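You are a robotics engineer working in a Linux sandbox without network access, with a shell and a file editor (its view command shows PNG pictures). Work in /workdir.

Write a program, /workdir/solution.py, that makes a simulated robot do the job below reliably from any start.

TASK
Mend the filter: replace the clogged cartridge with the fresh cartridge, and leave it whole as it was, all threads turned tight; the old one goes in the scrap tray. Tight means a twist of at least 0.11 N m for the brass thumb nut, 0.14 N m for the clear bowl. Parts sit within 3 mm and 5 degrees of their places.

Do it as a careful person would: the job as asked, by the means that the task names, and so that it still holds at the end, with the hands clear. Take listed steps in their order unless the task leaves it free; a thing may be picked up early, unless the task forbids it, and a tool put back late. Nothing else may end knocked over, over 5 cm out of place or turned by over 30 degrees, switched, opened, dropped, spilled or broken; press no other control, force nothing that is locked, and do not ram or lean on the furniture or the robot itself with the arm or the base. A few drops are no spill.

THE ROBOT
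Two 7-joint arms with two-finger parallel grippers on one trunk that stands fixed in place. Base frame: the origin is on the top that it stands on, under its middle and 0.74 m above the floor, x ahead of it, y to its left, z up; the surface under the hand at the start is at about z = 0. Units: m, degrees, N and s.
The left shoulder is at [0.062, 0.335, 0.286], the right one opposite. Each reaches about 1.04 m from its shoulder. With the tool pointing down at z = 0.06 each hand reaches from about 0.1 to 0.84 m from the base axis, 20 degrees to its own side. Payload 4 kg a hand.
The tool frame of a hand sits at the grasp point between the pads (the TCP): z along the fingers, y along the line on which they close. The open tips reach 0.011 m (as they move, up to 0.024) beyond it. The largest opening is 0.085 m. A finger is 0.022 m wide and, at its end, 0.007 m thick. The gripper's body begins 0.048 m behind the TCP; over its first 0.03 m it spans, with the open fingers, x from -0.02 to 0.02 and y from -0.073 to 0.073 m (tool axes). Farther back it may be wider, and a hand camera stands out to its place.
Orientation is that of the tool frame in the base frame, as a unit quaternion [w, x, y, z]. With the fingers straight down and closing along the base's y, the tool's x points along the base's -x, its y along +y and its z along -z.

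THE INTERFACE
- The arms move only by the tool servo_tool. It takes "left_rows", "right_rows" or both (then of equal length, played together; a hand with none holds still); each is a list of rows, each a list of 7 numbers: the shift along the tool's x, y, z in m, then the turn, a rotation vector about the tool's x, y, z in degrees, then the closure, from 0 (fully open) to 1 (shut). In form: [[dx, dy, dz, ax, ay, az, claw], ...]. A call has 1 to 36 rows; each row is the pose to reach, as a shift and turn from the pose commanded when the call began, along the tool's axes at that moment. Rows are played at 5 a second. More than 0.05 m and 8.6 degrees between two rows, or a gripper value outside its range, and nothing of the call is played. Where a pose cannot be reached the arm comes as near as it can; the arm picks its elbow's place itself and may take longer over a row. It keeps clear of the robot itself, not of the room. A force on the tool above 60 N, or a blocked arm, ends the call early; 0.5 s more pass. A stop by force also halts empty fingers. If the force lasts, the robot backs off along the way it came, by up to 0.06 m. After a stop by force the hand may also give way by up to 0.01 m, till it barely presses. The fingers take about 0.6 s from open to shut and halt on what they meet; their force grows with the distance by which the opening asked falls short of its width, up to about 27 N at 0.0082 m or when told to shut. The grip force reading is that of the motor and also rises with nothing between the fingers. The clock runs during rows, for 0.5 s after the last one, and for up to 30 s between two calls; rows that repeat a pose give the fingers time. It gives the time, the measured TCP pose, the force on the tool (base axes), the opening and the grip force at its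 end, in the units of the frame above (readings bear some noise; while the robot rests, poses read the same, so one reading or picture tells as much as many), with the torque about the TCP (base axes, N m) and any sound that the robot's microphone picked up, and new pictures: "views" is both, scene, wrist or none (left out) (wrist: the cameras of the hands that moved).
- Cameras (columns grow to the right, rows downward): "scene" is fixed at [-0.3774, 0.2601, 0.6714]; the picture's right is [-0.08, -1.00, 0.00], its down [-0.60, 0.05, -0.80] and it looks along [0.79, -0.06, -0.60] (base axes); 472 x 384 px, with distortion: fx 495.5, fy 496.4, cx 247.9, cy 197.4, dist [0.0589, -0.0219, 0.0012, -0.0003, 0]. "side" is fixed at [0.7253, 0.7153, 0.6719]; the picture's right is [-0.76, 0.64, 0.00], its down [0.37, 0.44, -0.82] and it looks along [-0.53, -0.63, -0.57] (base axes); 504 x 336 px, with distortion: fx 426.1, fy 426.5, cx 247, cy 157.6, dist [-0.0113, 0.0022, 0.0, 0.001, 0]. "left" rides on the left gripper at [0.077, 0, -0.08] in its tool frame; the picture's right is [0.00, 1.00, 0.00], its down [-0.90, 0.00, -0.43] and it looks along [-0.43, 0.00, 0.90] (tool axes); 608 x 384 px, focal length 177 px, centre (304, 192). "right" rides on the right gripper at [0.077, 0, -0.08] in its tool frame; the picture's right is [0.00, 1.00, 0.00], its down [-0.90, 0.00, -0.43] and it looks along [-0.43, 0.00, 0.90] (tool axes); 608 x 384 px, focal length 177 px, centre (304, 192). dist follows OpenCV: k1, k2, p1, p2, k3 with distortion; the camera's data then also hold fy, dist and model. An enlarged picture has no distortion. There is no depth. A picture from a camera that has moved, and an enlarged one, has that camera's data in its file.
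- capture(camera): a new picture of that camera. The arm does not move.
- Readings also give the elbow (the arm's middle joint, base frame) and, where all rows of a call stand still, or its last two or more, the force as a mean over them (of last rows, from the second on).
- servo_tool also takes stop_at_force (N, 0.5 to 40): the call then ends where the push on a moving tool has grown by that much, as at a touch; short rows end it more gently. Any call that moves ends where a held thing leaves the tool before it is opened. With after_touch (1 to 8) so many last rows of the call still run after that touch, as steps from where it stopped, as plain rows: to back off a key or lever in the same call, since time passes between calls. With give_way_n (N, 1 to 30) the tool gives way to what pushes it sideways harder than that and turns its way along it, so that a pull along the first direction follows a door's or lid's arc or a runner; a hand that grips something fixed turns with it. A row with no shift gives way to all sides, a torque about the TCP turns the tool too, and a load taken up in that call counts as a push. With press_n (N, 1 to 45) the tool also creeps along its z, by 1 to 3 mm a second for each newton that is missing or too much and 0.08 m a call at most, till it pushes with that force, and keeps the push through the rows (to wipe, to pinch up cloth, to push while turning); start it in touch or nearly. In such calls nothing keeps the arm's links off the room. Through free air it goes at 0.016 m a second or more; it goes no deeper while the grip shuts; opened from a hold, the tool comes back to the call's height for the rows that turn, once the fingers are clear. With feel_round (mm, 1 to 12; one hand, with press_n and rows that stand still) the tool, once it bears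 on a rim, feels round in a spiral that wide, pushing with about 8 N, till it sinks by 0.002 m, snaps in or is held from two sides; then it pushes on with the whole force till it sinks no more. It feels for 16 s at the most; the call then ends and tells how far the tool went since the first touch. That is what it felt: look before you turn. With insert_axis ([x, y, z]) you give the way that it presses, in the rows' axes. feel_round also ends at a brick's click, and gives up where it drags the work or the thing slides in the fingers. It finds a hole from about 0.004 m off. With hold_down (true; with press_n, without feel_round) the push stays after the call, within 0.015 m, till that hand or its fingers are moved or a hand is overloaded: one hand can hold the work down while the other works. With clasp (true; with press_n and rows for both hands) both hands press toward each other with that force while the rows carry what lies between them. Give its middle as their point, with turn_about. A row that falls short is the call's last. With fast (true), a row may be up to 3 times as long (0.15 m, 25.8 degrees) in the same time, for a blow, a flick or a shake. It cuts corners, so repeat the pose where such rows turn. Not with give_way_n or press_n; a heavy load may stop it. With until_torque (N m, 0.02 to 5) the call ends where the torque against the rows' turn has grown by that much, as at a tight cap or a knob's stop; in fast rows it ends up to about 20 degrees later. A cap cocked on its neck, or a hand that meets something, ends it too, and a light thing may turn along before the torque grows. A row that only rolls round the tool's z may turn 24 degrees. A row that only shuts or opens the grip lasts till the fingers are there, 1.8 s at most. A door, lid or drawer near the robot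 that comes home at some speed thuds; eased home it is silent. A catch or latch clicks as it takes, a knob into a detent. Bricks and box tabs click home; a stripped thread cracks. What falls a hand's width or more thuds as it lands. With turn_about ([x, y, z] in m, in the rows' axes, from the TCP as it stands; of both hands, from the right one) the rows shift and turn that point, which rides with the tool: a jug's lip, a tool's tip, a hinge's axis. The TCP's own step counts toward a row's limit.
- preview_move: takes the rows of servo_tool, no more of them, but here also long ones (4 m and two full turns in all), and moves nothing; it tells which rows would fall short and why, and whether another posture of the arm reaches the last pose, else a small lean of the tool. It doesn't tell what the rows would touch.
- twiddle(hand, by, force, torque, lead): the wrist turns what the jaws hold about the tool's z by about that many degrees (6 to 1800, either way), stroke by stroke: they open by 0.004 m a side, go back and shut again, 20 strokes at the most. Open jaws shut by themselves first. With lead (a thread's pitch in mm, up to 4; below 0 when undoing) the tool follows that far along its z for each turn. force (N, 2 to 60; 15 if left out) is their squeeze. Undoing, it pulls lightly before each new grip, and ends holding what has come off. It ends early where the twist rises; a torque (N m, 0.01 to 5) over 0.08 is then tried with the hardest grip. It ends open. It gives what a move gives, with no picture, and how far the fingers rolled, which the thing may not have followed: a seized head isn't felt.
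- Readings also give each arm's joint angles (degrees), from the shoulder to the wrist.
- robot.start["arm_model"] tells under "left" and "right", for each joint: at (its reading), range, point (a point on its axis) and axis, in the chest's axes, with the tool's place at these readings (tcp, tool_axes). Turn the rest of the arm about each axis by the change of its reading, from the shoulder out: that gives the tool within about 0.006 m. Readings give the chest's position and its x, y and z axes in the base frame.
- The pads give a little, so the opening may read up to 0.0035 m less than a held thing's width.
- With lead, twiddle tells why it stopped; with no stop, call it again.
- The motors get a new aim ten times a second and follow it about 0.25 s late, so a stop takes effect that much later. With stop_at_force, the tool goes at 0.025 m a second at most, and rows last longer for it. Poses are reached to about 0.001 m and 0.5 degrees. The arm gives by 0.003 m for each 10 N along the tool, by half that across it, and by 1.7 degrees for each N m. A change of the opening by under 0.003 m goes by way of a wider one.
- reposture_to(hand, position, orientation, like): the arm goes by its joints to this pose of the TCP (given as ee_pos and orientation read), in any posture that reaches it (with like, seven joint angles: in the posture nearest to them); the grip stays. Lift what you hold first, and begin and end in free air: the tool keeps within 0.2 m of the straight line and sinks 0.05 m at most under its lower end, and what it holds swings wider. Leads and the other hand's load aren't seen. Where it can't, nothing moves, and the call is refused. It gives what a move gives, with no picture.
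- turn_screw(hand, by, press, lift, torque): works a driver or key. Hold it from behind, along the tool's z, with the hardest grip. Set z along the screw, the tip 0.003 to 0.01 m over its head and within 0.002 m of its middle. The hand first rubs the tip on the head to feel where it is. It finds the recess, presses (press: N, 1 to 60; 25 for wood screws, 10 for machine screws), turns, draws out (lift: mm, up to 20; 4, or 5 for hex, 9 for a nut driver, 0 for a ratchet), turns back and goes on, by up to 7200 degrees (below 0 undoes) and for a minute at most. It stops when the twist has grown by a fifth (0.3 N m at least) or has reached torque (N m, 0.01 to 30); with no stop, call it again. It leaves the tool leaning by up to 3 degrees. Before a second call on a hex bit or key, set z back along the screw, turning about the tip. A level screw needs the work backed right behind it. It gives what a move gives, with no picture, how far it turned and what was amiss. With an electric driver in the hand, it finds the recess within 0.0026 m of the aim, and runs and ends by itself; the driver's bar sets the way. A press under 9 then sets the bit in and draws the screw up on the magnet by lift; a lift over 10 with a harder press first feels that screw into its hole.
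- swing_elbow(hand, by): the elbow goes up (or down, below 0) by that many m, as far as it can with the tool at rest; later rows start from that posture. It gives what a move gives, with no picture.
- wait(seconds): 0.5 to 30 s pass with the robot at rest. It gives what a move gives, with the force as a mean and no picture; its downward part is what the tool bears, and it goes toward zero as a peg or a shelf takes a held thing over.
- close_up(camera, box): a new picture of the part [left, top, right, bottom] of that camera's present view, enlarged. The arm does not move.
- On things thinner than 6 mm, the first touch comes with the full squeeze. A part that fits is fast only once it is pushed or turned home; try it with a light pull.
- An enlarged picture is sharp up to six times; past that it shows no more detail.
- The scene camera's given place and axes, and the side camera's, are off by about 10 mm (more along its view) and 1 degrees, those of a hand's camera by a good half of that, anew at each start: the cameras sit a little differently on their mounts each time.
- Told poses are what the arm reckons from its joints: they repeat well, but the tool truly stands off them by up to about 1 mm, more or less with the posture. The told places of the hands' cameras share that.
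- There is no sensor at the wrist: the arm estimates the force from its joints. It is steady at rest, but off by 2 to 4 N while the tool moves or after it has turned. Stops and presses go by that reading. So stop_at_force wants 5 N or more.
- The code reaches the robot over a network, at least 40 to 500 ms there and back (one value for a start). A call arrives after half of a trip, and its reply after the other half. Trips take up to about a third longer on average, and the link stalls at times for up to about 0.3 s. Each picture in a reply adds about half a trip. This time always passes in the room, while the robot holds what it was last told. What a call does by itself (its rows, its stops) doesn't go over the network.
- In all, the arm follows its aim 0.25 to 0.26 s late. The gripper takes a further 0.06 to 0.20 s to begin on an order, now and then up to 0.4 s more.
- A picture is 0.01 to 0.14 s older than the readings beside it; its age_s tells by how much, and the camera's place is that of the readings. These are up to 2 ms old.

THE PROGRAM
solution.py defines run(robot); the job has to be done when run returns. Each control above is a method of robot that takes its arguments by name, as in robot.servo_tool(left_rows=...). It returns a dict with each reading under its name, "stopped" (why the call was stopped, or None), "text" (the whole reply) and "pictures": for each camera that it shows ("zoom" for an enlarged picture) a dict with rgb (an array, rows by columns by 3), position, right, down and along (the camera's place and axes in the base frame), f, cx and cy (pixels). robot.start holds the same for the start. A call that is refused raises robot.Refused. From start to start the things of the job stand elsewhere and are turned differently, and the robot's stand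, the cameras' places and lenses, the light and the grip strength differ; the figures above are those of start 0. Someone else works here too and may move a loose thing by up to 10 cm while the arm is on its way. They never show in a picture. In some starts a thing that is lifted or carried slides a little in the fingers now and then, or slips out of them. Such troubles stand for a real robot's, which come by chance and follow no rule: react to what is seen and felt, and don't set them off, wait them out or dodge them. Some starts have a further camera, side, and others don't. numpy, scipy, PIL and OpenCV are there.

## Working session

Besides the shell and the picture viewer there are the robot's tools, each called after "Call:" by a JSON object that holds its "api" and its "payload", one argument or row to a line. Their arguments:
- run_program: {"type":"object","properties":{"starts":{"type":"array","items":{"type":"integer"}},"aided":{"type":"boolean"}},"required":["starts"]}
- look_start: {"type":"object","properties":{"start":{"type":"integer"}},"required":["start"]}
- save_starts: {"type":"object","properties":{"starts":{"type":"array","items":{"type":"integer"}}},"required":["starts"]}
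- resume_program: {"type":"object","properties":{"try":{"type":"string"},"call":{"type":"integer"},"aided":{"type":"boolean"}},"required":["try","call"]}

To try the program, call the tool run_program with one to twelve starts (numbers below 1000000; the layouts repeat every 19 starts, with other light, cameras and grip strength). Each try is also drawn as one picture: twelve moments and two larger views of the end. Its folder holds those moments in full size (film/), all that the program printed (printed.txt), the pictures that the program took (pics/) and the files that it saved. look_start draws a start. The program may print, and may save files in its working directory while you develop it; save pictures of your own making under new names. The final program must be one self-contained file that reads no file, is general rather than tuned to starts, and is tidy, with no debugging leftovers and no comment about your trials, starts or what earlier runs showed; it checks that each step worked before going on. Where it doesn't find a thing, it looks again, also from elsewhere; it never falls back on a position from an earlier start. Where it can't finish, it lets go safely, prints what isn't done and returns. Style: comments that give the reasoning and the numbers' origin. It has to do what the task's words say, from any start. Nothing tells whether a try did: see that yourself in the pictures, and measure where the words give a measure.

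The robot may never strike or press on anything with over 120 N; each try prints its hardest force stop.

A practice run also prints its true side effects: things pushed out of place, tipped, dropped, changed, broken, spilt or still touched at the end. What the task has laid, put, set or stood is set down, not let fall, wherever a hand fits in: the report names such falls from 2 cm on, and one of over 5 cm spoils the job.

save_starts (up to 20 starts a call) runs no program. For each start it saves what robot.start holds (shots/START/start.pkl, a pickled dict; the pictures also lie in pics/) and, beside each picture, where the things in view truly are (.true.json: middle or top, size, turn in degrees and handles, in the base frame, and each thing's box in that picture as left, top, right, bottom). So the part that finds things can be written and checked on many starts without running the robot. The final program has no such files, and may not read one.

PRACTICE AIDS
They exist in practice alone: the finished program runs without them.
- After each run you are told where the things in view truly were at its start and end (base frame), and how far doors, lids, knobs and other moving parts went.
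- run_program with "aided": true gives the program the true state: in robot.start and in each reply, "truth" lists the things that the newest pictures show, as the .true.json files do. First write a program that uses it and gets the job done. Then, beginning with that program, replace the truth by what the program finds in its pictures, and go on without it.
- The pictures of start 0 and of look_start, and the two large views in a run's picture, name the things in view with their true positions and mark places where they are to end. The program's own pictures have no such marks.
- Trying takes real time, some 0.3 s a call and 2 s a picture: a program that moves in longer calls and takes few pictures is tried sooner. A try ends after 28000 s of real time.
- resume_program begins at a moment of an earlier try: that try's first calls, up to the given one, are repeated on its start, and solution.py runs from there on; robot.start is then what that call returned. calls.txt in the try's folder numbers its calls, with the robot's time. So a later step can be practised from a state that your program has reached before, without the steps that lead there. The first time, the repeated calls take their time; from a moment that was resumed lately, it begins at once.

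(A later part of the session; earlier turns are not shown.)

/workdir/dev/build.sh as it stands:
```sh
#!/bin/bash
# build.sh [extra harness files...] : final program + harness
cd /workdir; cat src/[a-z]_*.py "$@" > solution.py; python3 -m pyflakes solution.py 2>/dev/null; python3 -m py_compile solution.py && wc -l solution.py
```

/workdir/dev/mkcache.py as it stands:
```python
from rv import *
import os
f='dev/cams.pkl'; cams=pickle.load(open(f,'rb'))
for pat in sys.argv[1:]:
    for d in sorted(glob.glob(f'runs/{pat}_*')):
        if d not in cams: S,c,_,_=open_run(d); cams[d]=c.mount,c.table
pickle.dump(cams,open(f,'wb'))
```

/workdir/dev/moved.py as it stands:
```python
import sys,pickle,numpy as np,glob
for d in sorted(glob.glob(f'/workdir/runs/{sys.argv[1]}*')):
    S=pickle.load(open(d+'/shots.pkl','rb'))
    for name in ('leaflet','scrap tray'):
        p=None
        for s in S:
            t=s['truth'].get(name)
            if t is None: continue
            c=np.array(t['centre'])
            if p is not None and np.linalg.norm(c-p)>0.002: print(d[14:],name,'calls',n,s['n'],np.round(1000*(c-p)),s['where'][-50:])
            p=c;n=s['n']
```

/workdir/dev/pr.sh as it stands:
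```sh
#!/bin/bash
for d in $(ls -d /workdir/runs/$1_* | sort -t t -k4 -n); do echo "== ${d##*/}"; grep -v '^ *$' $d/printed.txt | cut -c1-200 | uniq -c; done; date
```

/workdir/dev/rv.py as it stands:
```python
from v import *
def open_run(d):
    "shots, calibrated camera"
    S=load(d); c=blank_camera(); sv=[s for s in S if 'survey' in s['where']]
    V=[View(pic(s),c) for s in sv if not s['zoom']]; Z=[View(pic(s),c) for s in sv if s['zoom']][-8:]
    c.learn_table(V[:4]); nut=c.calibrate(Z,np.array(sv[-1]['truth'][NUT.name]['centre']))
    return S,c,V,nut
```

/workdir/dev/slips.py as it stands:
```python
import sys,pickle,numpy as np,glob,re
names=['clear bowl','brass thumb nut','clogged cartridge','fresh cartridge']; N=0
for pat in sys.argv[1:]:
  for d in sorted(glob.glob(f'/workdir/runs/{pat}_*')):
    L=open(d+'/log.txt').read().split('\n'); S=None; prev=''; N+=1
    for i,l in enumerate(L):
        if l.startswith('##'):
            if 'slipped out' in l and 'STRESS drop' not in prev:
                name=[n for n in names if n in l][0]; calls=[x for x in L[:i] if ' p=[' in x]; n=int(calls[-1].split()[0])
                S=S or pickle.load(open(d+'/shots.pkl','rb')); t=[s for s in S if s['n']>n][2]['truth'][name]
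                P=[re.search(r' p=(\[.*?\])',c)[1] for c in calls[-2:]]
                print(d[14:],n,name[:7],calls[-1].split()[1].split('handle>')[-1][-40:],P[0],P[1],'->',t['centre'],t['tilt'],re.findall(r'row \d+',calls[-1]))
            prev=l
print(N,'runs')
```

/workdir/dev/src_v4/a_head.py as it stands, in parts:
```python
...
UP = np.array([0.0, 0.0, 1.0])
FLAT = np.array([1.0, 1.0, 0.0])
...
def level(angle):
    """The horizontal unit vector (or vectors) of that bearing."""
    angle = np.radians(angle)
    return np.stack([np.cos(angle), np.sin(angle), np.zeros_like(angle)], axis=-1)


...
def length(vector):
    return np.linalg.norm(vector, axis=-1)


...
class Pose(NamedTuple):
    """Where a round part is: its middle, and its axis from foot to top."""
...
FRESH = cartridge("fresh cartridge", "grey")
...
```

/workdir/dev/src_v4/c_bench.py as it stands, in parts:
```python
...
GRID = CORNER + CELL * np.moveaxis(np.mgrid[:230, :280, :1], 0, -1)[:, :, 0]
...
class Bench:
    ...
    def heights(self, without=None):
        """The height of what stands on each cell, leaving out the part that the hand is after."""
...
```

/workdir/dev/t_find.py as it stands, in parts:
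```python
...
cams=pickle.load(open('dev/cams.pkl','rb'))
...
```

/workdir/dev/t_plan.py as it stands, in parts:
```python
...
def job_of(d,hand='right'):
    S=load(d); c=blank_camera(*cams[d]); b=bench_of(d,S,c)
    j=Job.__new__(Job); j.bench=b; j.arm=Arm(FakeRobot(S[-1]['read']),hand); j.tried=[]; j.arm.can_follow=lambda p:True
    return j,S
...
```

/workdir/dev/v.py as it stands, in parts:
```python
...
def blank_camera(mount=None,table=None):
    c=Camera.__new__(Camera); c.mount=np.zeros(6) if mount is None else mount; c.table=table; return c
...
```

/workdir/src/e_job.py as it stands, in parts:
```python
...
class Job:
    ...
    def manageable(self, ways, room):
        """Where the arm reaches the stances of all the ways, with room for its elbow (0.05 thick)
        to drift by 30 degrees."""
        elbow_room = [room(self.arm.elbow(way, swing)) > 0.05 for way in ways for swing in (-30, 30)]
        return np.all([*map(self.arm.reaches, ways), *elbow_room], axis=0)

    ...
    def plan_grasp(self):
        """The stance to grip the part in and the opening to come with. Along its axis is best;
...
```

```bash
cd /workdir; export OMP_NUM_THREADS=1; python3 dev/mkcache.py 023 025 2>&1 | tail -3; cat > dev/t_coll.py <<'EOF'
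from t_plan import *
runs={int(d.split('start')[1])%19:d for d in sorted(glob.glob('runs/023_*')+glob.glob('runs/025_*'))}
def go(n):
    d=runs[n]; j,S=job_of(d,'left' if n in(9,17) else 'right'); j.part=FRESH; b=j.bench
    m0=np.array([s for s in S if 'survey' in s['where']][-1]['truth'][FRESH.name]['centre'])
    c=blank_camera(*cams[d]); b.heights()
    near=length(GRID-m0*FLAT)<0.03; b.sightings[:,near]=9
    room=b.room(); out=f'{n:2d} {m0[:2]}'
    for a in range(0,360,30):
        m=m0+0.09*level(a)
        if room(m*FLAT+UP*0.005)<0.02: out+='    .  '; continue
        b.parts[FRESH]=Pose(m,UP)
        def choose(costs,st,en,*ex):
            nonlocal out
            c=np.where(j.manageable([st,en],room),costs,np.inf); i=c.argmin()
            out+=f' {c[i]:3.1f}/{np.isfinite(c).sum()//10:<2d}'
            return i
        j.choose=choose; j.plan_grasp()
    return out
with Pool(2) as p: print('\n'.join(p.map(go,sorted(runs),1)))
EOF
python3 dev/t_coll.py; grep -h "no longer where" runs/0{14,15,16,17,19,20,22,23,24,25}_*/printed.txt | sort | uniq -c
```

```text
 0 [0.09 0.11]    .   0.0/66 0.0/64 0.0/57 0.0/55 0.0/57 0.0/51    .      .   0.7/19 0.0/45    .  
 1 [0.1  0.01]    .      .   0.0/54 0.0/56 0.0/33    .      .      .   1.0/3  2.0/14 0.0/29    .  
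 2 [0.21 0.01]    .      .      .      .      .   0.0/49 0.0/39 0.0/35 0.0/36 0.0/39 0.0/44 0.0/47
 3 [0.07 0.11] 0.0/56 0.0/66 0.0/64 0.0/56 0.0/55 0.0/55 0.0/51    .      .      .   0.0/42    .  
 4 [ 0.03 -0.11] 2.1/12 0.0/24    .      .      .      .   2.0/2  2.3/2  2.3/2  2.2/2  2.2/4  2.1/8 
 5 [0.21 0.02]    .      .      .   0.0/63 0.0/59 0.0/49 0.0/38 0.0/35 0.0/37 0.0/40 0.0/47 0.0/54
 6 [ 0.2  -0.18] 0.0/25 0.0/33 0.0/37 0.0/37 2.0/21 2.1/11 2.2/6  2.2/2  2.2/2  2.2/3  2.1/6  2.0/12
 7 [0.04 0.08] 0.0/53 0.0/61 0.0/63 0.0/58 0.0/54 0.0/50 0.5/25    .      .      .      .   0.0/40
 8 [0.17 0.  ] 0.0/54    .   0.0/61 0.0/59 0.0/51 0.0/28    .   0.6/13 0.0/23 0.0/32 0.0/41 0.0/49
 9 [ 0.31 -0.25] 0.0/25    .   0.0/36    .      .   0.0/52 0.0/59 0.0/50 0.0/41 2.0/29 2.0/28 2.0/27
13 [ 0.16 -0.01] 1.8/15    .      .      .   0.0/50 0.8/20    .   0.3/11 2.0/14 2.0/12    .      .  
14 [ 0.08 -0.09] 0.0/33 0.0/38 0.0/38 1.8/16    .      .   8.8/0  2.7/2  2.2/3  2.2/5  2.1/9  2.1/16
15 [ 0.23 -0.05] 0.0/53 0.0/47 0.3/48 0.0/58 0.0/53 0.0/43 0.0/34 2.0/22 2.0/19 0.0/27 0.0/39 0.0/48
16 [ 0.37 -0.17]    .      .   2.7/4  0.0/35 0.0/43 0.0/39 0.0/30 2.0/16 2.1/13 2.1/10 2.0/11    .  
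17 [ 0.14 -0.13]    .      .      .   0.0/45 0.0/30 0.0/29 0.0/57 0.0/61 0.0/54 0.0/55 0.0/61    .  
18 [ 0.26 -0.01] 0.4/36    .      .      .   0.0/59 0.0/53 0.0/45 0.0/40 0.0/39 0.0/40 0.0/42 0.0/40
      1 put the clogged cartridge in the scrap tray: it is no longer where it was
      6 put the fresh cartridge on the filter: it is no longer where it was
     11 screw the brass thumb nut tight: it is no longer where it was
      7 screw the clear bowl tight: it is no longer where it was
      8 take off the clear bowl: it is no longer where it was
```

Call:
{"api": "run_program", "payload": {
  "starts": [1001,1002,1003,1004,1005,1006,1007,1008,1009,1017,1018,1016],
  "aided": true
}}

```text
start 1001: the program ran to its end; ended at 603 s after 263 calls; force stops 0; side effects: none; picture: runs/026_start1001/film.png
truly, at the start (base frame, m): fresh cartridge middle [0.158, -0.007, 0.026], turned 30.0 degrees; brass thumb nut middle [0.223, 0.074, 0.106], turned -135.0 degrees; clear bowl middle [0.223, 0.074, 0.087], turned -135.0 degrees; clogged cartridge middle [0.223, 0.074, 0.072], turned -135.0 degrees; scrap tray top [0.407, 0.244, 0.004], turned -135.0 degrees; leaflet middle [0.415, -0.028, 0.133], turned -138.0 degrees; scrap tray middle [0.407, 0.244, 0.02], turned -135.0 degrees
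truly, at the end (base frame, m): fresh cartridge middle [0.223, 0.074, 0.072], turned 78.0 degrees; brass thumb nut middle [0.223, 0.074, 0.106], turned 99.0 degrees; clear bowl middle [0.223, 0.074, 0.087], turned -46.0 degrees; clogged cartridge middle [0.406, 0.245, 0.03], turned -99.0 degrees; scrap tray top [0.407, 0.244, 0.004], turned -135.0 degrees; leaflet middle [0.415, -0.028, 0.133], turned -138.0 degrees; scrap tray middle [0.407, 0.244, 0.02], turned -135.0 degrees

start 1002: the program ran to its end; ended at 718 s after 301 calls; force stops 0; side effects: none; picture: runs/026_start1002/film.png
truly, at the start (base frame, m): fresh cartridge middle [0.084, -0.089, 0.026], turned 3.0 degrees; brass thumb nut middle [0.205, 0.11, 0.106], turned -90.0 degrees; clear bowl middle [0.205, 0.11, 0.087], turned -90.0 degrees; clogged cartridge middle [0.205, 0.11, 0.072], turned -90.0 degrees; scrap tray top [0.215, 0.36, 0.004], turned -90.0 degrees; leaflet middle [0.486, -0.004, 0.133], turned -92.0 degrees; scrap tray middle [0.215, 0.36, 0.02], turned -90.0 degrees
truly, at the end (base frame, m): fresh cartridge middle [0.205, 0.11, 0.072], turned 86.0 degrees; brass thumb nut middle [0.205, 0.11, 0.106], turned 156.0 degrees; clear bowl middle [0.205, 0.11, 0.087], turned 3.0 degrees; clogged cartridge middle [0.215, 0.346, 0.03], turned -95.0 degrees; scrap tray top [0.215, 0.36, 0.004], turned -90.0 degrees; leaflet middle [0.486, -0.004, 0.133], turned -92.0 degrees; scrap tray middle [0.215, 0.36, 0.02], turned -90.0 degrees

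start 1003: the program ran to its end; ended at 664 s after 264 calls; force stops 0; side effects: none; picture: runs/026_start1003/film.png
truly, at the start (base frame, m): fresh cartridge middle [0.226, -0.046, 0.026], turned -144.0 degrees; brass thumb nut middle [0.305, 0.11, 0.106], turned -90.0 degrees; clear bowl middle [0.305, 0.11, 0.087], turned -90.0 degrees; clogged cartridge middle [0.305, 0.11, 0.072], turned -90.0 degrees; scrap tray top [0.315, 0.36, 0.004], turned -90.0 degrees; leaflet middle [0.556, 0.12, 0.133], turned -84.0 degrees; scrap tray middle [0.315, 0.36, 0.02], turned -90.0 degrees
truly, at the end (base frame, m): fresh cartridge middle [0.305, 0.11, 0.072], turned -143.0 degrees; brass thumb nut middle [0.305, 0.11, 0.106], turned 159.0 degrees; clear bowl middle [0.305, 0.11, 0.087], turned 0.0 degrees; clogged cartridge middle [0.321, 0.362, 0.03], turned -108.0 degrees; scrap tray top [0.315, 0.36, 0.004], turned -90.0 degrees; leaflet middle [0.556, 0.12, 0.133], turned -84.0 degrees; scrap tray middle [0.315, 0.36, 0.02], turned -90.0 degrees

start 1004: the program ran to its end; ended at 664 s after 271 calls; force stops 0; side effects: none; picture: runs/026_start1004/film.png
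truly, at the start (base frame, m): fresh cartridge middle [0.366, -0.168, 0.026], turned 112.0 degrees; brass thumb nut middle [0.305, 0.11, 0.106], turned -90.0 degrees; clear bowl middle [0.305, 0.11, 0.087], turned -90.0 degrees; clogged cartridge middle [0.305, 0.11, 0.072], turned -90.0 degrees; scrap tray top [0.315, 0.36, 0.004], turned -90.0 degrees; leaflet middle [0.534, 0.012, 0.133], turned -87.0 degrees; scrap tray middle [0.315, 0.36, 0.02], turned -90.0 degrees
truly, at the end (base frame, m): fresh cartridge middle [0.304, 0.11, 0.072], turned 63.0 degrees; brass thumb nut middle [0.305, 0.11, 0.106], turned 160.0 degrees; clear bowl middle [0.305, 0.11, 0.087], turned 1.0 degrees; clogged cartridge middle [0.32, 0.363, 0.03], turned -108.0 degrees; scrap tray top [0.315, 0.36, 0.004], turned -90.0 degrees; leaflet middle [0.534, 0.012, 0.133], turned -87.0 degrees; scrap tray middle [0.315, 0.36, 0.02], turned -90.0 degrees

start 1005: the program ran to its end; ended at 585 s after 268 calls; force stops 0; side effects: none; picture: runs/026_start1005/film.png
truly, at the start (base frame, m): fresh cartridge middle [0.138, -0.126, 0.026], turned -72.0 degrees; brass thumb nut middle [0.205, -0.09, 0.106], turned -90.0 degrees; clear bowl middle [0.205, -0.09, 0.087], turned -90.0 degrees; clogged cartridge middle [0.205, -0.09, 0.072], turned -90.0 degrees; scrap tray top [0.215, 0.16, 0.004], turned -90.0 degrees; leaflet middle [0.454, -0.171, 0.133], turned -108.0 degrees; scrap tray middle [0.215, 0.16, 0.02], turned -90.0 degrees
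truly, at the end (base frame, m): fresh cartridge middle [0.205, -0.09, 0.072], turned -134.0 degrees; brass thumb nut middle [0.205, -0.09, 0.106], turned 151.0 degrees; clear bowl middle [0.205, -0.09, 0.087], turned 1.0 degrees; clogged cartridge middle [0.209, 0.164, 0.03], turned -71.0 degrees; scrap tray top [0.215, 0.16, 0.004], turned -90.0 degrees; leaflet middle [0.454, -0.171, 0.133], turned -108.0 degrees; scrap tray middle [0.215, 0.16, 0.02], turned -90.0 degrees

start 1006: the program ran to its end; ended at 635 s after 263 calls; force stops 0; side effects: none; picture: runs/026_start1006/film.png
truly, at the start (base frame, m): fresh cartridge middle [0.257, -0.009, 0.026], turned 3.0 degrees; brass thumb nut middle [0.305, 0.11, 0.106], turned -90.0 degrees; clear bowl middle [0.305, 0.11, 0.087], turned -90.0 degrees; clogged cartridge middle [0.305, 0.11, 0.072], turned -90.0 degrees; scrap tray top [0.315, 0.36, 0.004], turned -90.0 degrees; leaflet middle [0.547, 0.063, 0.133], turned -104.0 degrees; scrap tray middle [0.315, 0.36, 0.02], turned -90.0 degrees
truly, at the end (base frame, m): fresh cartridge middle [0.305, 0.109, 0.072], turned 4.0 degrees; brass thumb nut middle [0.305, 0.11, 0.106], turned 172.0 degrees; clear bowl middle [0.305, 0.11, 0.087], turned 1.0 degrees; clogged cartridge middle [0.32, 0.364, 0.03], turned -101.0 degrees; scrap tray top [0.315, 0.36, 0.004], turned -90.0 degrees; leaflet middle [0.547, 0.063, 0.133], turned -104.0 degrees; scrap tray middle [0.315, 0.36, 0.02], turned -90.0 degrees

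start 1007: the program ran to its end; ended at 609 s after 265 calls; force stops 0; side effects: none; picture: runs/026_start1007/film.png
truly, at the start (base frame, m): fresh cartridge middle [0.086, 0.113, 0.026], turned -34.0 degrees; brass thumb nut middle [0.223, 0.074, 0.106], turned -135.0 degrees; clear bowl middle [0.223, 0.074, 0.087], turned -135.0 degrees; clogged cartridge middle [0.223, 0.074, 0.072], turned -135.0 degrees; scrap tray top [0.407, 0.244, 0.004], turned -135.0 degrees; leaflet middle [0.424, -0.057, 0.133], turned -148.0 degrees; scrap tray middle [0.407, 0.244, 0.02], turned -135.0 degrees
truly, at the end (base frame, m): fresh cartridge middle [0.222, 0.074, 0.072], turned -56.0 degrees; brass thumb nut middle [0.223, 0.074, 0.106], turned 94.0 degrees; clear bowl middle [0.223, 0.074, 0.087], turned -45.0 degrees; clogged cartridge middle [0.41, 0.243, 0.03], turned -58.0 degrees; scrap tray top [0.407, 0.244, 0.004], turned -135.0 degrees; leaflet middle [0.424, -0.057, 0.133], turned -148.0 degrees; scrap tray middle [0.407, 0.244, 0.02], turned -135.0 degrees

start 1008: the program ran to its end; ended at 696 s after 311 calls; force stops 0; side effects: none; picture: runs/026_start1008/film.png
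truly, at the start (base frame, m): fresh cartridge middle [0.096, 0.011, 0.026], turned -60.0 degrees; brass thumb nut middle [0.223, 0.074, 0.106], turned -135.0 degrees; clear bowl middle [0.223, 0.074, 0.087], turned -135.0 degrees; clogged cartridge middle [0.223, 0.074, 0.072], turned -135.0 degrees; scrap tray top [0.407, 0.244, 0.004], turned -135.0 degrees; leaflet middle [0.412, -0.109, 0.133], turned -137.0 degrees; scrap tray middle [0.407, 0.244, 0.02], turned -135.0 degrees
truly, at the end (base frame, m): fresh cartridge middle [0.224, 0.074, 0.072], turned -4.0 degrees; brass thumb nut middle [0.223, 0.074, 0.106], turned 100.0 degrees; clear bowl middle [0.223, 0.074, 0.087], turned -46.0 degrees; clogged cartridge middle [0.41, 0.24, 0.03], turned -141.0 degrees; scrap tray top [0.407, 0.244, 0.004], turned -135.0 degrees; leaflet middle [0.412, -0.109, 0.133], turned -137.0 degrees; scrap tray middle [0.407, 0.244, 0.02], turned -135.0 degrees

start 1009: the program ran to its end; ended at 595 s after 266 calls; force stops 0; side effects: none; picture: runs/026_start1009/film.png
truly, at the start (base frame, m): fresh cartridge middle [0.212, 0.01, 0.026], turned -160.0 degrees; brass thumb nut middle [0.205, 0.11, 0.106], turned -90.0 degrees; clear bowl middle [0.205, 0.11, 0.087], turned -90.0 degrees; clogged cartridge middle [0.205, 0.11, 0.072], turned -90.0 degrees; scrap tray top [0.215, 0.36, 0.004], turned -90.0 degrees; leaflet middle [0.471, 0.089, 0.133], turned -77.0 degrees; scrap tray middle [0.215, 0.36, 0.02], turned -90.0 degrees
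truly, at the end (base frame, m): fresh cartridge middle [0.204, 0.109, 0.072], turned -158.0 degrees; brass thumb nut middle [0.205, 0.11, 0.106], turned 130.0 degrees; clear bowl middle [0.205, 0.11, 0.087], turned 11.0 degrees; clogged cartridge middle [0.216, 0.344, 0.03], turned -115.0 degrees; scrap tray top [0.215, 0.36, 0.004], turned -90.0 degrees; leaflet middle [0.471, 0.089, 0.133], turned -77.0 degrees; scrap tray middle [0.215, 0.36, 0.02], turned -90.0 degrees

start 1017: the program ran to its end; ended at 608 s after 266 calls; force stops 0; side effects: none; picture: runs/026_start1017/film.png
truly, at the start (base frame, m): fresh cartridge middle [0.379, 0.105, 0.026], turned 180.0 degrees; brass thumb nut middle [0.305, 0.11, 0.106], turned -90.0 degrees; clear bowl middle [0.305, 0.11, 0.087], turned -90.0 degrees; clogged cartridge middle [0.305, 0.11, 0.072], turned -90.0 degrees; scrap tray top [0.315, 0.36, 0.004], turned -90.0 degrees; leaflet middle [0.566, 0.023, 0.133], turned -83.0 degrees; scrap tray middle [0.315, 0.36, 0.02], turned -90.0 degrees
truly, at the end (base frame, m): fresh cartridge middle [0.306, 0.111, 0.072], turned 71.0 degrees; brass thumb nut middle [0.305, 0.11, 0.106], turned 155.0 degrees; clear bowl middle [0.305, 0.11, 0.087], turned 1.0 degrees; clogged cartridge middle [0.321, 0.363, 0.03], turned -109.0 degrees; scrap tray top [0.315, 0.36, 0.004], turned -90.0 degrees; leaflet middle [0.566, 0.023, 0.133], turned -83.0 degrees; scrap tray middle [0.315, 0.36, 0.02], turned -90.0 degrees

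start 1018: the program ran to its end; ended at 658 s after 353 calls; force stops 0; side effects: none; picture: runs/026_start1018/film.png
truly, at the start (base frame, m): fresh cartridge middle [0.042, -0.136, 0.026], turned -179.0 degrees; brass thumb nut middle [0.223, 0.074, 0.106], turned -135.0 degrees; clear bowl middle [0.223, 0.074, 0.087], turned -135.0 degrees; clogged cartridge middle [0.223, 0.074, 0.072], turned -135.0 degrees; scrap tray top [0.407, 0.244, 0.004], turned -135.0 degrees; leaflet middle [0.401, -0.093, 0.133], turned -126.0 degrees; scrap tray middle [0.407, 0.244, 0.02], turned -135.0 degrees
truly, at the end (base frame, m): fresh cartridge middle [0.223, 0.074, 0.072], turned 150.0 degrees; brass thumb nut middle [0.223, 0.074, 0.106], turned 93.0 degrees; clear bowl middle [0.223, 0.074, 0.087], turned -45.0 degrees; clogged cartridge middle [0.405, 0.245, 0.03], turned -90.0 degrees; scrap tray top [0.407, 0.244, 0.004], turned -135.0 degrees; leaflet middle [0.401, -0.093, 0.133], turned -126.0 degrees; scrap tray middle [0.407, 0.244, 0.02], turned -135.0 degrees

start 1016: the program ran to its end; ended at 579 s after 269 calls; force stops 0; side effects: none; picture: runs/026_start1016/film.png
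truly, at the start (base frame, m): fresh cartridge middle [0.308, -0.252, 0.026], turned -67.0 degrees; brass thumb nut middle [0.205, -0.09, 0.106], turned -90.0 degrees; clear bowl middle [0.205, -0.09, 0.087], turned -90.0 degrees; clogged cartridge middle [0.205, -0.09, 0.072], turned -90.0 degrees; scrap tray top [0.215, 0.16, 0.004], turned -90.0 degrees; leaflet middle [0.495, -0.002, 0.133], turned -91.0 degrees
truly, at the end (base frame, m): fresh cartridge middle [0.205, -0.09, 0.072], turned -78.0 degrees; brass thumb nut middle [0.205, -0.09, 0.106], turned 159.0 degrees; clear bowl middle [0.205, -0.09, 0.087], turned 42.0 degrees; clogged cartridge middle [0.207, 0.165, 0.03], turned -66.0 degrees; scrap tray top [0.215, 0.16, 0.004], turned -90.0 degrees; leaflet middle [0.495, -0.002, 0.133], turned -91.0 degrees; scrap tray middle [0.215, 0.16, 0.02], turned -90.0 degrees
```

```bash
cd /workdir; dev/pr.sh 026 | grep -v "is mended"; python3 dev/moved.py 026; grep -c "leant\|blocked" runs/026_*/log.txt | grep -v ":0"; python3 dev/slips.py 026
```

```text
== 026_start1001
== 026_start1002
== 026_start1003
== 026_start1004
== 026_start1005
== 026_start1006
== 026_start1007
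== 026_start1008
== 026_start1009
== 026_start1016
== 026_start1017
== 026_start1018
      1 put the fresh cartridge on the filter: it is no longer where it was
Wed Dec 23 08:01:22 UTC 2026
12 runs
```

```bash
cd /workdir && dev/build.sh && md5sum solution.py dev/solution_v4.py && wc -l solution.py && grep -n -i -E "spy|truth|open\(|pickle|imwrite|\.save\(" solution.py | head
```

```text
1515 solution.py
acf05535cb3186087337dae713d6c992  solution.py
acf05535cb3186087337dae713d6c992  dev/solution_v4.py
1515 solution.py
```

```bash
cd /workdir && sed -n 1,420p solution.py
```

```text
"""Mend the filter: swap the clogged cartridge for the fresh one and close it up tight.

One arm does the work and sees with its hand camera; the other is moved out of the way.
The order follows from how the filter is built: bowl off, nut off, old cartridge into
the tray, fresh cartridge on the stud, nut on, bowl on.

Every part is round, so one method finds them all, standing, lying or in the fingers: the
outline of a few coloured drums is matched to the pictures. A height map of the bench tells
where there is room for the hand and for parts that are put aside. Each step checks its
result by sight or touch; after a mishap the part is looked for, stood up if it lies, and
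the step is done again.

Units are m, degrees and N. Sizes of the parts are those of this kind of filter, measured
in enlarged pictures and by touch; where things stand is always taken from the pictures.
"""
from dataclasses import dataclass
from functools import cached_property
from typing import NamedTuple

import cv2
import numpy as np
from scipy import ndimage
from scipy.optimize import least_squares
from scipy.spatial.transform import Rotation


class Mishap(Exception):
    """A step went wrong in a way that another attempt may put right."""


class Stuck(Exception):
    """The job cannot be taken any further."""


# ------------------------------------------------------------------ geometry

UP = np.array([0.0, 0.0, 1.0])
FLAT = np.array([1.0, 1.0, 0.0])


def wrap(angle):
    return (angle + 180.0) % 360.0 - 180.0


def level(angle):
    """The horizontal unit vector (or vectors) of that bearing."""
    angle = np.radians(angle)
    return np.stack([np.cos(angle), np.sin(angle), np.zeros_like(angle)], axis=-1)


def bearing(vector):
    return np.degrees(np.arctan2(vector[..., 1], vector[..., 0]))


def length(vector):
    return np.linalg.norm(vector, axis=-1)


def dot(first, second):
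    return np.sum(first * second, axis=-1)


def ramp(x, low, high):
    """0 at low, 1 at high, straight in between."""
    return np.clip((x - low) / (high - low), 0, 1)


def combinations(*ranges):
    """Every combination of the values in the ranges, as one flat array for each range."""
    return [grid.ravel() for grid in np.meshgrid(*ranges, indexing="ij")]


# ----------------------------------------------------------------- the parts

class Pose(NamedTuple):
    """Where a round part is: its middle, and its axis from foot to top."""
    middle: np.ndarray
    axis: np.ndarray


class Drum(NamedTuple):
    """A piece of a part as it looks. low and high run along the axis from the part's middle;
    where they are equal it is an end face, which counts only while it faces up."""
    colour: str
    radius: float
    low: float
    high: float
    weight: float


@dataclass(frozen=True)
class Part:
    name: str
    width: float         # across the place where it is gripped
    height: float
    seat: float          # height of its foot over the table when it is home
    pinch: float         # the point to grip, along the axis from the middle
    ahead: float         # how far beyond the TCP that point is held
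    drums: tuple         # weighted so that a good match scores about 0.6
    lead: float = 0.0    # advance of its thread in one turn
    turns: float = 0.0   # from tight to free
    torque: float = 0.0  # N m to tighten it with
    reversible: bool = False

    @property
    def loose_seat(self):
        """Height of its foot when it rests on the filter with no thread engaged."""
        return self.seat + self.lead * self.turns

    def depth(self, axis):
        """How far its lowest point lies under its middle."""
        upright = np.minimum(np.abs(axis[..., 2]), 1.0)
        return (self.height * upright + self.width * np.sqrt(1 - upright ** 2)) / 2

    def standing(self, foot):
        return Pose(foot + UP * self.height / 2, UP)

    def at_rest(self, pose):
        """A match is good to about 2 mm and 8 degrees. A part that is seen within that of standing
        or lying on the table does stand or lie there."""
        middle, axis = pose
        for resting in (UP, -UP, level(bearing(axis))):
            if axis @ resting > np.cos(np.radians(8)):
                axis = resting
        if middle[2] < self.depth(axis) + 0.002:
            middle = middle * FLAT + UP * self.depth(axis)
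        return Pose(middle, axis)


def cartridge(name, pleats):
    """Pleated paper between two like blue caps, 3 mm thick. Held by its upper half, which
    keeps the fingertips above the filter's neck."""
    return Part(name, width=0.034, height=0.052, seat=0.046, pinch=0.012, ahead=0.012, reversible=True,
                drums=(Drum("blue", 0.0166, 0.023, 0.026, 0.4), Drum("blue", 0.0166, -0.026, -0.023, 0.4),
                       Drum("pale", 0.0169, -0.026, 0.026, 0.3), Drum(pleats, 0.0163, -0.023, 0.023, 0.3)))


FRESH = cartridge("fresh cartridge", "grey")
CLOGGED = cartridge("clogged cartridge", "brown")
# Both torques are about twice what the task asks, so that a weak grip or a coarse torque
# reading still leaves them tight, and no more than where each thread comes to its hard stop.
# The nut is a knurled disc 12 mm thick on a 4 mm collar, which has to point down.
NUT = Part("brass thumb nut", width=0.026, height=0.016, seat=0.098, pinch=0.002, ahead=0.016,
           lead=0.001, turns=6, torque=0.2,
           drums=(Drum("yellow", 0.0128, -0.004, 0.008, 0.6), Drum("yellow", 0.007, -0.008, -0.004, 0.2),
                  Drum("gold", 0.0128, 0.008, 0.008, 0.3), Drum("gold", 0.0128, -0.004, -0.004, 0.3),
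                  Drum("dark", 0.0033, 0.008, 0.008, 0.1), Drum("dark", 0.0033, -0.008, -0.008, 0.1)))
# The bowl's glass is only a haze. The black ring round its mouth shows best at its upper edge,
# since its wall mirrors the table.
BOWL = Part("clear bowl", width=0.053, height=0.081, seat=0.046, pinch=0.0095, ahead=0.012,
            lead=0.003, turns=2, torque=0.3,
            drums=(Drum("grey", 0.028, -0.0255, -0.024, 0.5), Drum("grey", 0.028, -0.0405, -0.024, 0.4),
                   Drum("dark", 0.028, -0.0405, -0.024, 0.5), Drum("haze", 0.0265, -0.0405, 0.035, 0.7)))

HEAD_TOP, HEAD_REACH = 0.046, 0.065  # the filter's black head, and the corners of its plate
NECK_TOP, NECK_RADIUS = 0.060, 0.024
STUD_TOP = 0.110
TRAY_HALF, TRAY_RIM, TRAY_FLOOR, TRAY_WALL = np.array([0.075, 0.055]), 0.040, 0.004, 0.008


# -------------------------------------------------------------------- seeing

# Parts score 0.35 to 0.8. Other things reach about 0.25 somewhere, and 0.1 at a given place.
SEEN, STILL_THERE = 0.3, 0.2


def chroma(rgb):
    """How green and how warm each pixel is. Ratios of the channels hardly change with shade."""
    red, green, blue = np.log(cv2.GaussianBlur(np.float32(rgb), (0, 0), 0.7) + 4).transpose(2, 0, 1)
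    return green - (red + blue) / 2, red - blue


def sample(image, pixels, outside=0.0):
    """The image at a two-dimensional array of (column, row) places."""
    return cv2.remap(image, np.float32(pixels), None, cv2.INTER_LINEAR,
                     borderMode=cv2.BORDER_CONSTANT, borderValue=outside)


class Camera:
    """The working hand's camera, with what is learnt about it during the job."""

    def __init__(self, arm):
        self.arm = arm
        self.mount = np.zeros(6)  # its shift and turn (radians) from the told place, in its own axes
        self.table = None         # the chroma of the green table, which carries the colour cast
        self.first = View(arm.robot.start["pictures"][arm.hand], self), arm.place, arm.axes

    def picture(self):
        return View(self.arm.robot.capture(camera=self.arm.hand)["pictures"][self.arm.hand], self)

    def close_up(self, point, radius):
        """An enlarged picture of what lies within radius of the point."""
        # The camera rides on the tool, so the first picture's geometry serves for aiming.
        view, place, axes = self.first
        point = place + axes @ self.arm.axes.T @ (point - self.arm.place)
        size = np.array(view.rgb.shape[1::-1])
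        half = np.clip(radius * view.scale(point), size[1] / 12, size[1] / 2)  # sharp up to six times
        middle = np.clip(view.project(point), half, size - half)
        box = [int(edge) for edge in (*(middle - half), *(middle + half))]
        return View(self.arm.robot.close_up(camera=self.arm.hand, box=box)["pictures"]["zoom"], self)

    def learn_table(self, views):
        green, warm = np.concatenate([chroma(view.rgb) for view in views], axis=1)
        table = green > np.percentile(green, 95) - 0.06  # the one large green thing in view
        self.table = np.median(green[table]), np.median(warm[table])

    def calibrate(self, views, nut):
        """Learn the mount from views of the nut from all round; returns the nut's middle.

        An error of the mount turns with the hand while the nut stays, which tells them apart.
        The nut is seen to about 0.4 mm; the mount is said to be off by some 5 mm and 0.7 degrees.
        """
        for leeway in (0.008, 0.002):
            fits = [fit(NUT, [view], Pose(nut, UP), (leeway,) * 3) for view in views]
            sights = [(view, view.project(pose.middle)) for view, (score, pose) in zip(views, fits) if score > SEEN]

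            def misfit(unknowns):
                self.mount = unknowns[:6]
                middle = np.array([*unknowns[6:], nut[2]])
                errors = [(view.project(middle) - pixel) / view.scale(middle) / 0.0004 for view, pixel in sights]
                return np.hstack([unknowns[:3] / 0.005, unknowns[3:6] / np.radians(0.7), *errors])

            best = least_squares(misfit, [*self.mount, *nut[:2]], x_scale=0.005, loss="soft_l1").x
            agreeing = np.sum(length(misfit(best)[6:].reshape(-1, 2)) < 3)
            nut = np.array([*best[6:], nut[2]])
        if agreeing < 0.7 * len(views):
            self.mount = np.zeros(6)
            raise Mishap("the views of the nut do not agree")
        return nut


class View:
    """A picture and the place it was taken from."""

    def __init__(self, picture, camera):
        self.picture, self.camera = picture, camera
        self.rgb = np.asarray(picture["rgb"])
        self.told_axes = np.array([picture[name] for name in ("right", "down", "along")]).T

    @property
    def eye(self):
        return self.picture["position"] + self.told_axes @ self.camera.mount[:3]

    @property
    def axes(self):
        return self.told_axes @ Rotation.from_rotvec(self.camera.mount[3:]).as_matrix()

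    def project(self, points):
        local = (points - self.eye) @ self.axes
        centre = self.picture["cx"], self.picture["cy"]
        return self.picture["f"] * local[..., :2] / np.maximum(local[..., 2:], 0.01) + centre

    def scale(self, point):
        """Pixels to the metre at that point."""
        return self.picture["f"] / max((point - self.eye) @ self.axes[:, 2], 0.05)

    @cached_property
    def colours(self):
        """For each colour, a map from 0 to 1 of how much each pixel has it.

        Against the table, brass, the tray and dirty pleats are warmer by 0.5 or more, and the caps
        colder by 0.4 or more. "pale" things lack its green, which the yellow tray does not. Through
        glass it is about 0.05 less green and colder: "haze". "gold" is brass that faces up: the nut's
        side mirrors the table and looks olive. Brass under the lamp is bleached, so glare counts too.
        """
        green, warm = chroma(self.rgb)
        green, warm = green - self.camera.table[0], warm - self.camera.table[1]
        yellow = np.maximum(ramp(warm, 0.1, 0.4), self.rgb[..., :2].min(axis=2) > 235)
        blue = ramp(-warm, 0.08, 0.38)
        pale = ramp(-green, 0, self.camera.table[0])
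        maps = {"yellow": yellow,
                "gold": yellow * np.maximum(ramp(warm / 2 - green, 0.2, 0.45), ramp(self.rgb[..., 0], 170.0, 220.0)),
                "blue": blue,
                "pale": np.maximum(pale, blue),
                "brown": pale * yellow,
                "grey": pale * (1 - yellow) * (1 - blue),
                "haze": ramp(-green - np.minimum(warm, 0), 0.01, 0.09),
                "thing": np.maximum.reduce([pale, yellow, blue]),
                "dark": -0.7 * np.log(self.rgb.max(axis=2) + 8.0)}  # a step of 1 is four times darker
        return {name: np.float32(image) for name, image in maps.items()}

    def shows(self, colour, points, outside=0.0):
        """That colour's map at a two-dimensional array of points in the room."""
        return sample(self.colours[colour], self.project(points), outside)


def outline(view, drum, middles, axes):
    """The drum's silhouette for many poses of its part: two arcs and two straight sides."""
    half = (drum.high - drum.low) / 2
    middles = middles + axes * (drum.high + drum.low) / 2
    sight = view.eye - middles
    rise = np.sum(sight * axes, axis=1, keepdims=True)
    toward = sight - rise * axes + 1e-9
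    distance = length(toward)[:, None]
    toward /= distance
    limb = np.arccos(np.minimum(drum.radius / distance, 1.0))  # the wall shows this far round each way
    arc, side = np.arange(14) / 14, np.arange(5) / 5
    # An end whose face shows is bounded by its far arc, the other end by its near arc.
    angles = np.hstack([limb + 2 * arc * (np.pi * (rise > half) - limb), np.tile(-limb, len(side)),
                        -limb - 2 * arc * (np.pi * (rise < -half) - limb), np.tile(limb, len(side))])[..., None]
    heights = half * np.hstack([np.ones_like(arc), 1 - 2 * side, -np.ones_like(arc), 2 * side - 1])[:, None]
    spokes = np.cos(angles) * toward[:, None] + np.sin(angles) * np.cross(axes, toward)[:, None]
    return view.project(middles[:, None] + heights * axes[:, None] + drum.radius * spokes)


def matcher(part, views, near, grain):
    """A function that scores poses near a point: how much more of each drum's colour lies just
    inside its outline than just outside. grain is how far to each side it looks, in m."""
    layers = []
    for view in views:
        step = max(grain * view.scale(near), 0.8)
        maps = {colour: cv2.GaussianBlur(view.colours[colour], (0, 0), step / 2)
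                for colour in {drum.colour for drum in part.drums}}
        layers += [(view, drum, maps[drum.colour], step) for drum in part.drums]

    def match(middles, axes):
        middles, axes = np.atleast_2d(middles, axes)
        total = np.zeros(len(middles))
        for view, drum, image, step in layers:
            corners = outline(view, drum, middles, axes)
            sides = np.roll(corners, -1, axis=1) - corners
            sizes = length(sides) + 1e-9
            points = corners + sides / 2
            out = sides[..., ::-1] * [step, -step] / sizes[..., None]
            out *= np.sign(np.sum(out * (points - points.mean(axis=1, keepdims=True)), axis=2, keepdims=True))
            contrast = np.nan_to_num(sample(image, points - out, np.nan) - sample(image, points + out, np.nan))
            share = drum.high > drum.low or ramp(np.sign(drum.high) * axes[:, 2], 0.8, 0.95)
            total += share * drum.weight * np.average(np.clip(contrast, -1, 1), axis=1, weights=sizes)
        return total / len(views)

    return match


def fit(part, views, guess, shift, turn=(0, 0, 0), frame=np.eye(3), grains=(0.004, 0.0015, 0.0007)):
    """The best (score, pose) near a guess that may be off by about shift and turn along and
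    about the frame's axes. Poses are drawn round the best so far, from coarse grain to fine."""
    random = np.random.default_rng(0)
    leeway = np.array([*shift, *np.radians(turn)])
    mean, spread = np.zeros(6), np.eye(6)

    def poses(steps):
        steps = steps * leeway
        turns = Rotation.from_rotvec(steps[..., 3:] @ frame.T)
        return Pose(guess.middle + steps[..., :3] @ frame.T, turns.as_matrix() @ guess.axis)

    for grain in grains:
        match = matcher(part, views, guess.middle, grain)
        for _ in range(4):
            steps = random.multivariate_normal(mean, spread, 160) * (leeway > 0)
            # The slight pull toward the guess settles what the pictures leave open.
            best = steps[np.argsort(0.002 * np.sum(steps ** 2, axis=1) - match(*poses(steps)))[:16]]
            spread = 0.8 * (best - mean).T @ (best - mean) / len(best) + 0.2 * spread
            mean = best.mean(axis=0)
    return float(match(*poses(mean))[0]), poses(mean)


RESTING_AXES = np.vstack([UP, -UP, level(np.arange(0, 360, 30))])


def guesses(part, views, floors, count, axes=RESTING_AXES):
    """The best few (score, pose), well apart, for a part that rests on one of the floor points."""
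    if not len(floors):
        return []
    floor, axis = combinations(np.arange(len(floors)), np.arange(len(axes)))
    axes = axes[axis]
    middles = floors[floor] + np.outer(part.depth(axes), UP)
    match = matcher(part, views, np.median(middles, axis=0), 0.005)
    scores = np.hstack([match(middles[i:i + 2000], axes[i:i + 2000]) for i in range(0, len(axes), 2000)])
    found = []
    while len(found) < count and scores.max() > 0:
        best = scores.argmax()
        found.append((scores[best], Pose(middles[best], axes[best])))
        scores[length(middles - middles[best]) < part.width] = 0
    return found


def locate(part, views, guess, others):
    """The best (score, pose) for a part that rests near a guess, whichever way round, and not
    where other parts are."""
    steps = np.linspace(-1, 1, 17) * max(part.height * 0.8, 0.015)
    floors = guess.middle - UP * part.depth(guess.axis) + np.column_stack(combinations(steps, steps, [0, 0.01]))
    for other in others:
        floors = floors[length(floors + UP * part.width / 2 - other.middle) > 0.025]
    starts = [start for axes in np.split(RESTING_AXES, [1, 2, 5, 8, 11])  # either end up, and lying four ways
              for _, start in guesses(part, views, floors, 1, axes)]
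    fits = [fit(part, views, start, (0.003, 0.003, 0.003), (tilt, tilt, 12))  # flat, or propped on something
            for start in starts for tilt in (1, 12)]
    # Taken for the right way up, an upside-down nut would have its collar in the table.
    fits = [(score, pose) for score, pose in fits if pose.middle[2] > part.depth(pose.axis) - 0.0035]
    score, (middle, axis) = max(fits, key=lambda found: found[0], default=(0, guess))
    return score, part.at_rest(Pose(middle, -axis if part.reversible and axis[2] < 0 else axis))


def which_cartridge(views, pose):
    """The two have like caps, so they are told apart by the pleats that face the camera."""
    warmth = []
    for view in views:
        toward = np.cross(np.cross(pose.axis, view.eye - pose.middle), pose.axis)
        pleats = pose.middle + toward / length(toward) * FRESH.width / 2 + np.outer([-0.012, 0, 0.012], pose.axis)
        warmth.append(view.shows("yellow", pleats[None]).mean())
    return CLOGGED if np.median(warmth) > 0.5 else FRESH


# ----------------------------------------------------------------- the bench

CELL = 0.005
CORNER = np.array([-0.3, -0.7, 0.0])  # the map covers all that the arms can reach of the table
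GRID = CORNER + CELL * np.moveaxis(np.mgrid[:230, :280, :1], 0, -1)[:, :, 0]
TALLEST = 0.27  # the leaflet; only walls and the robot itself are taller
LEVELS = np.arange(0, TALLEST + 0.04, CELL)


def hull(cells):
    cells = np.uint8(cells)
    return cv2.fillConvexPoly(cells, cv2.convexHull(cv2.findNonZero(cells)), 1) > 0


class Tray(NamedTuple):
    middle: np.ndarray
    yaw: float
```

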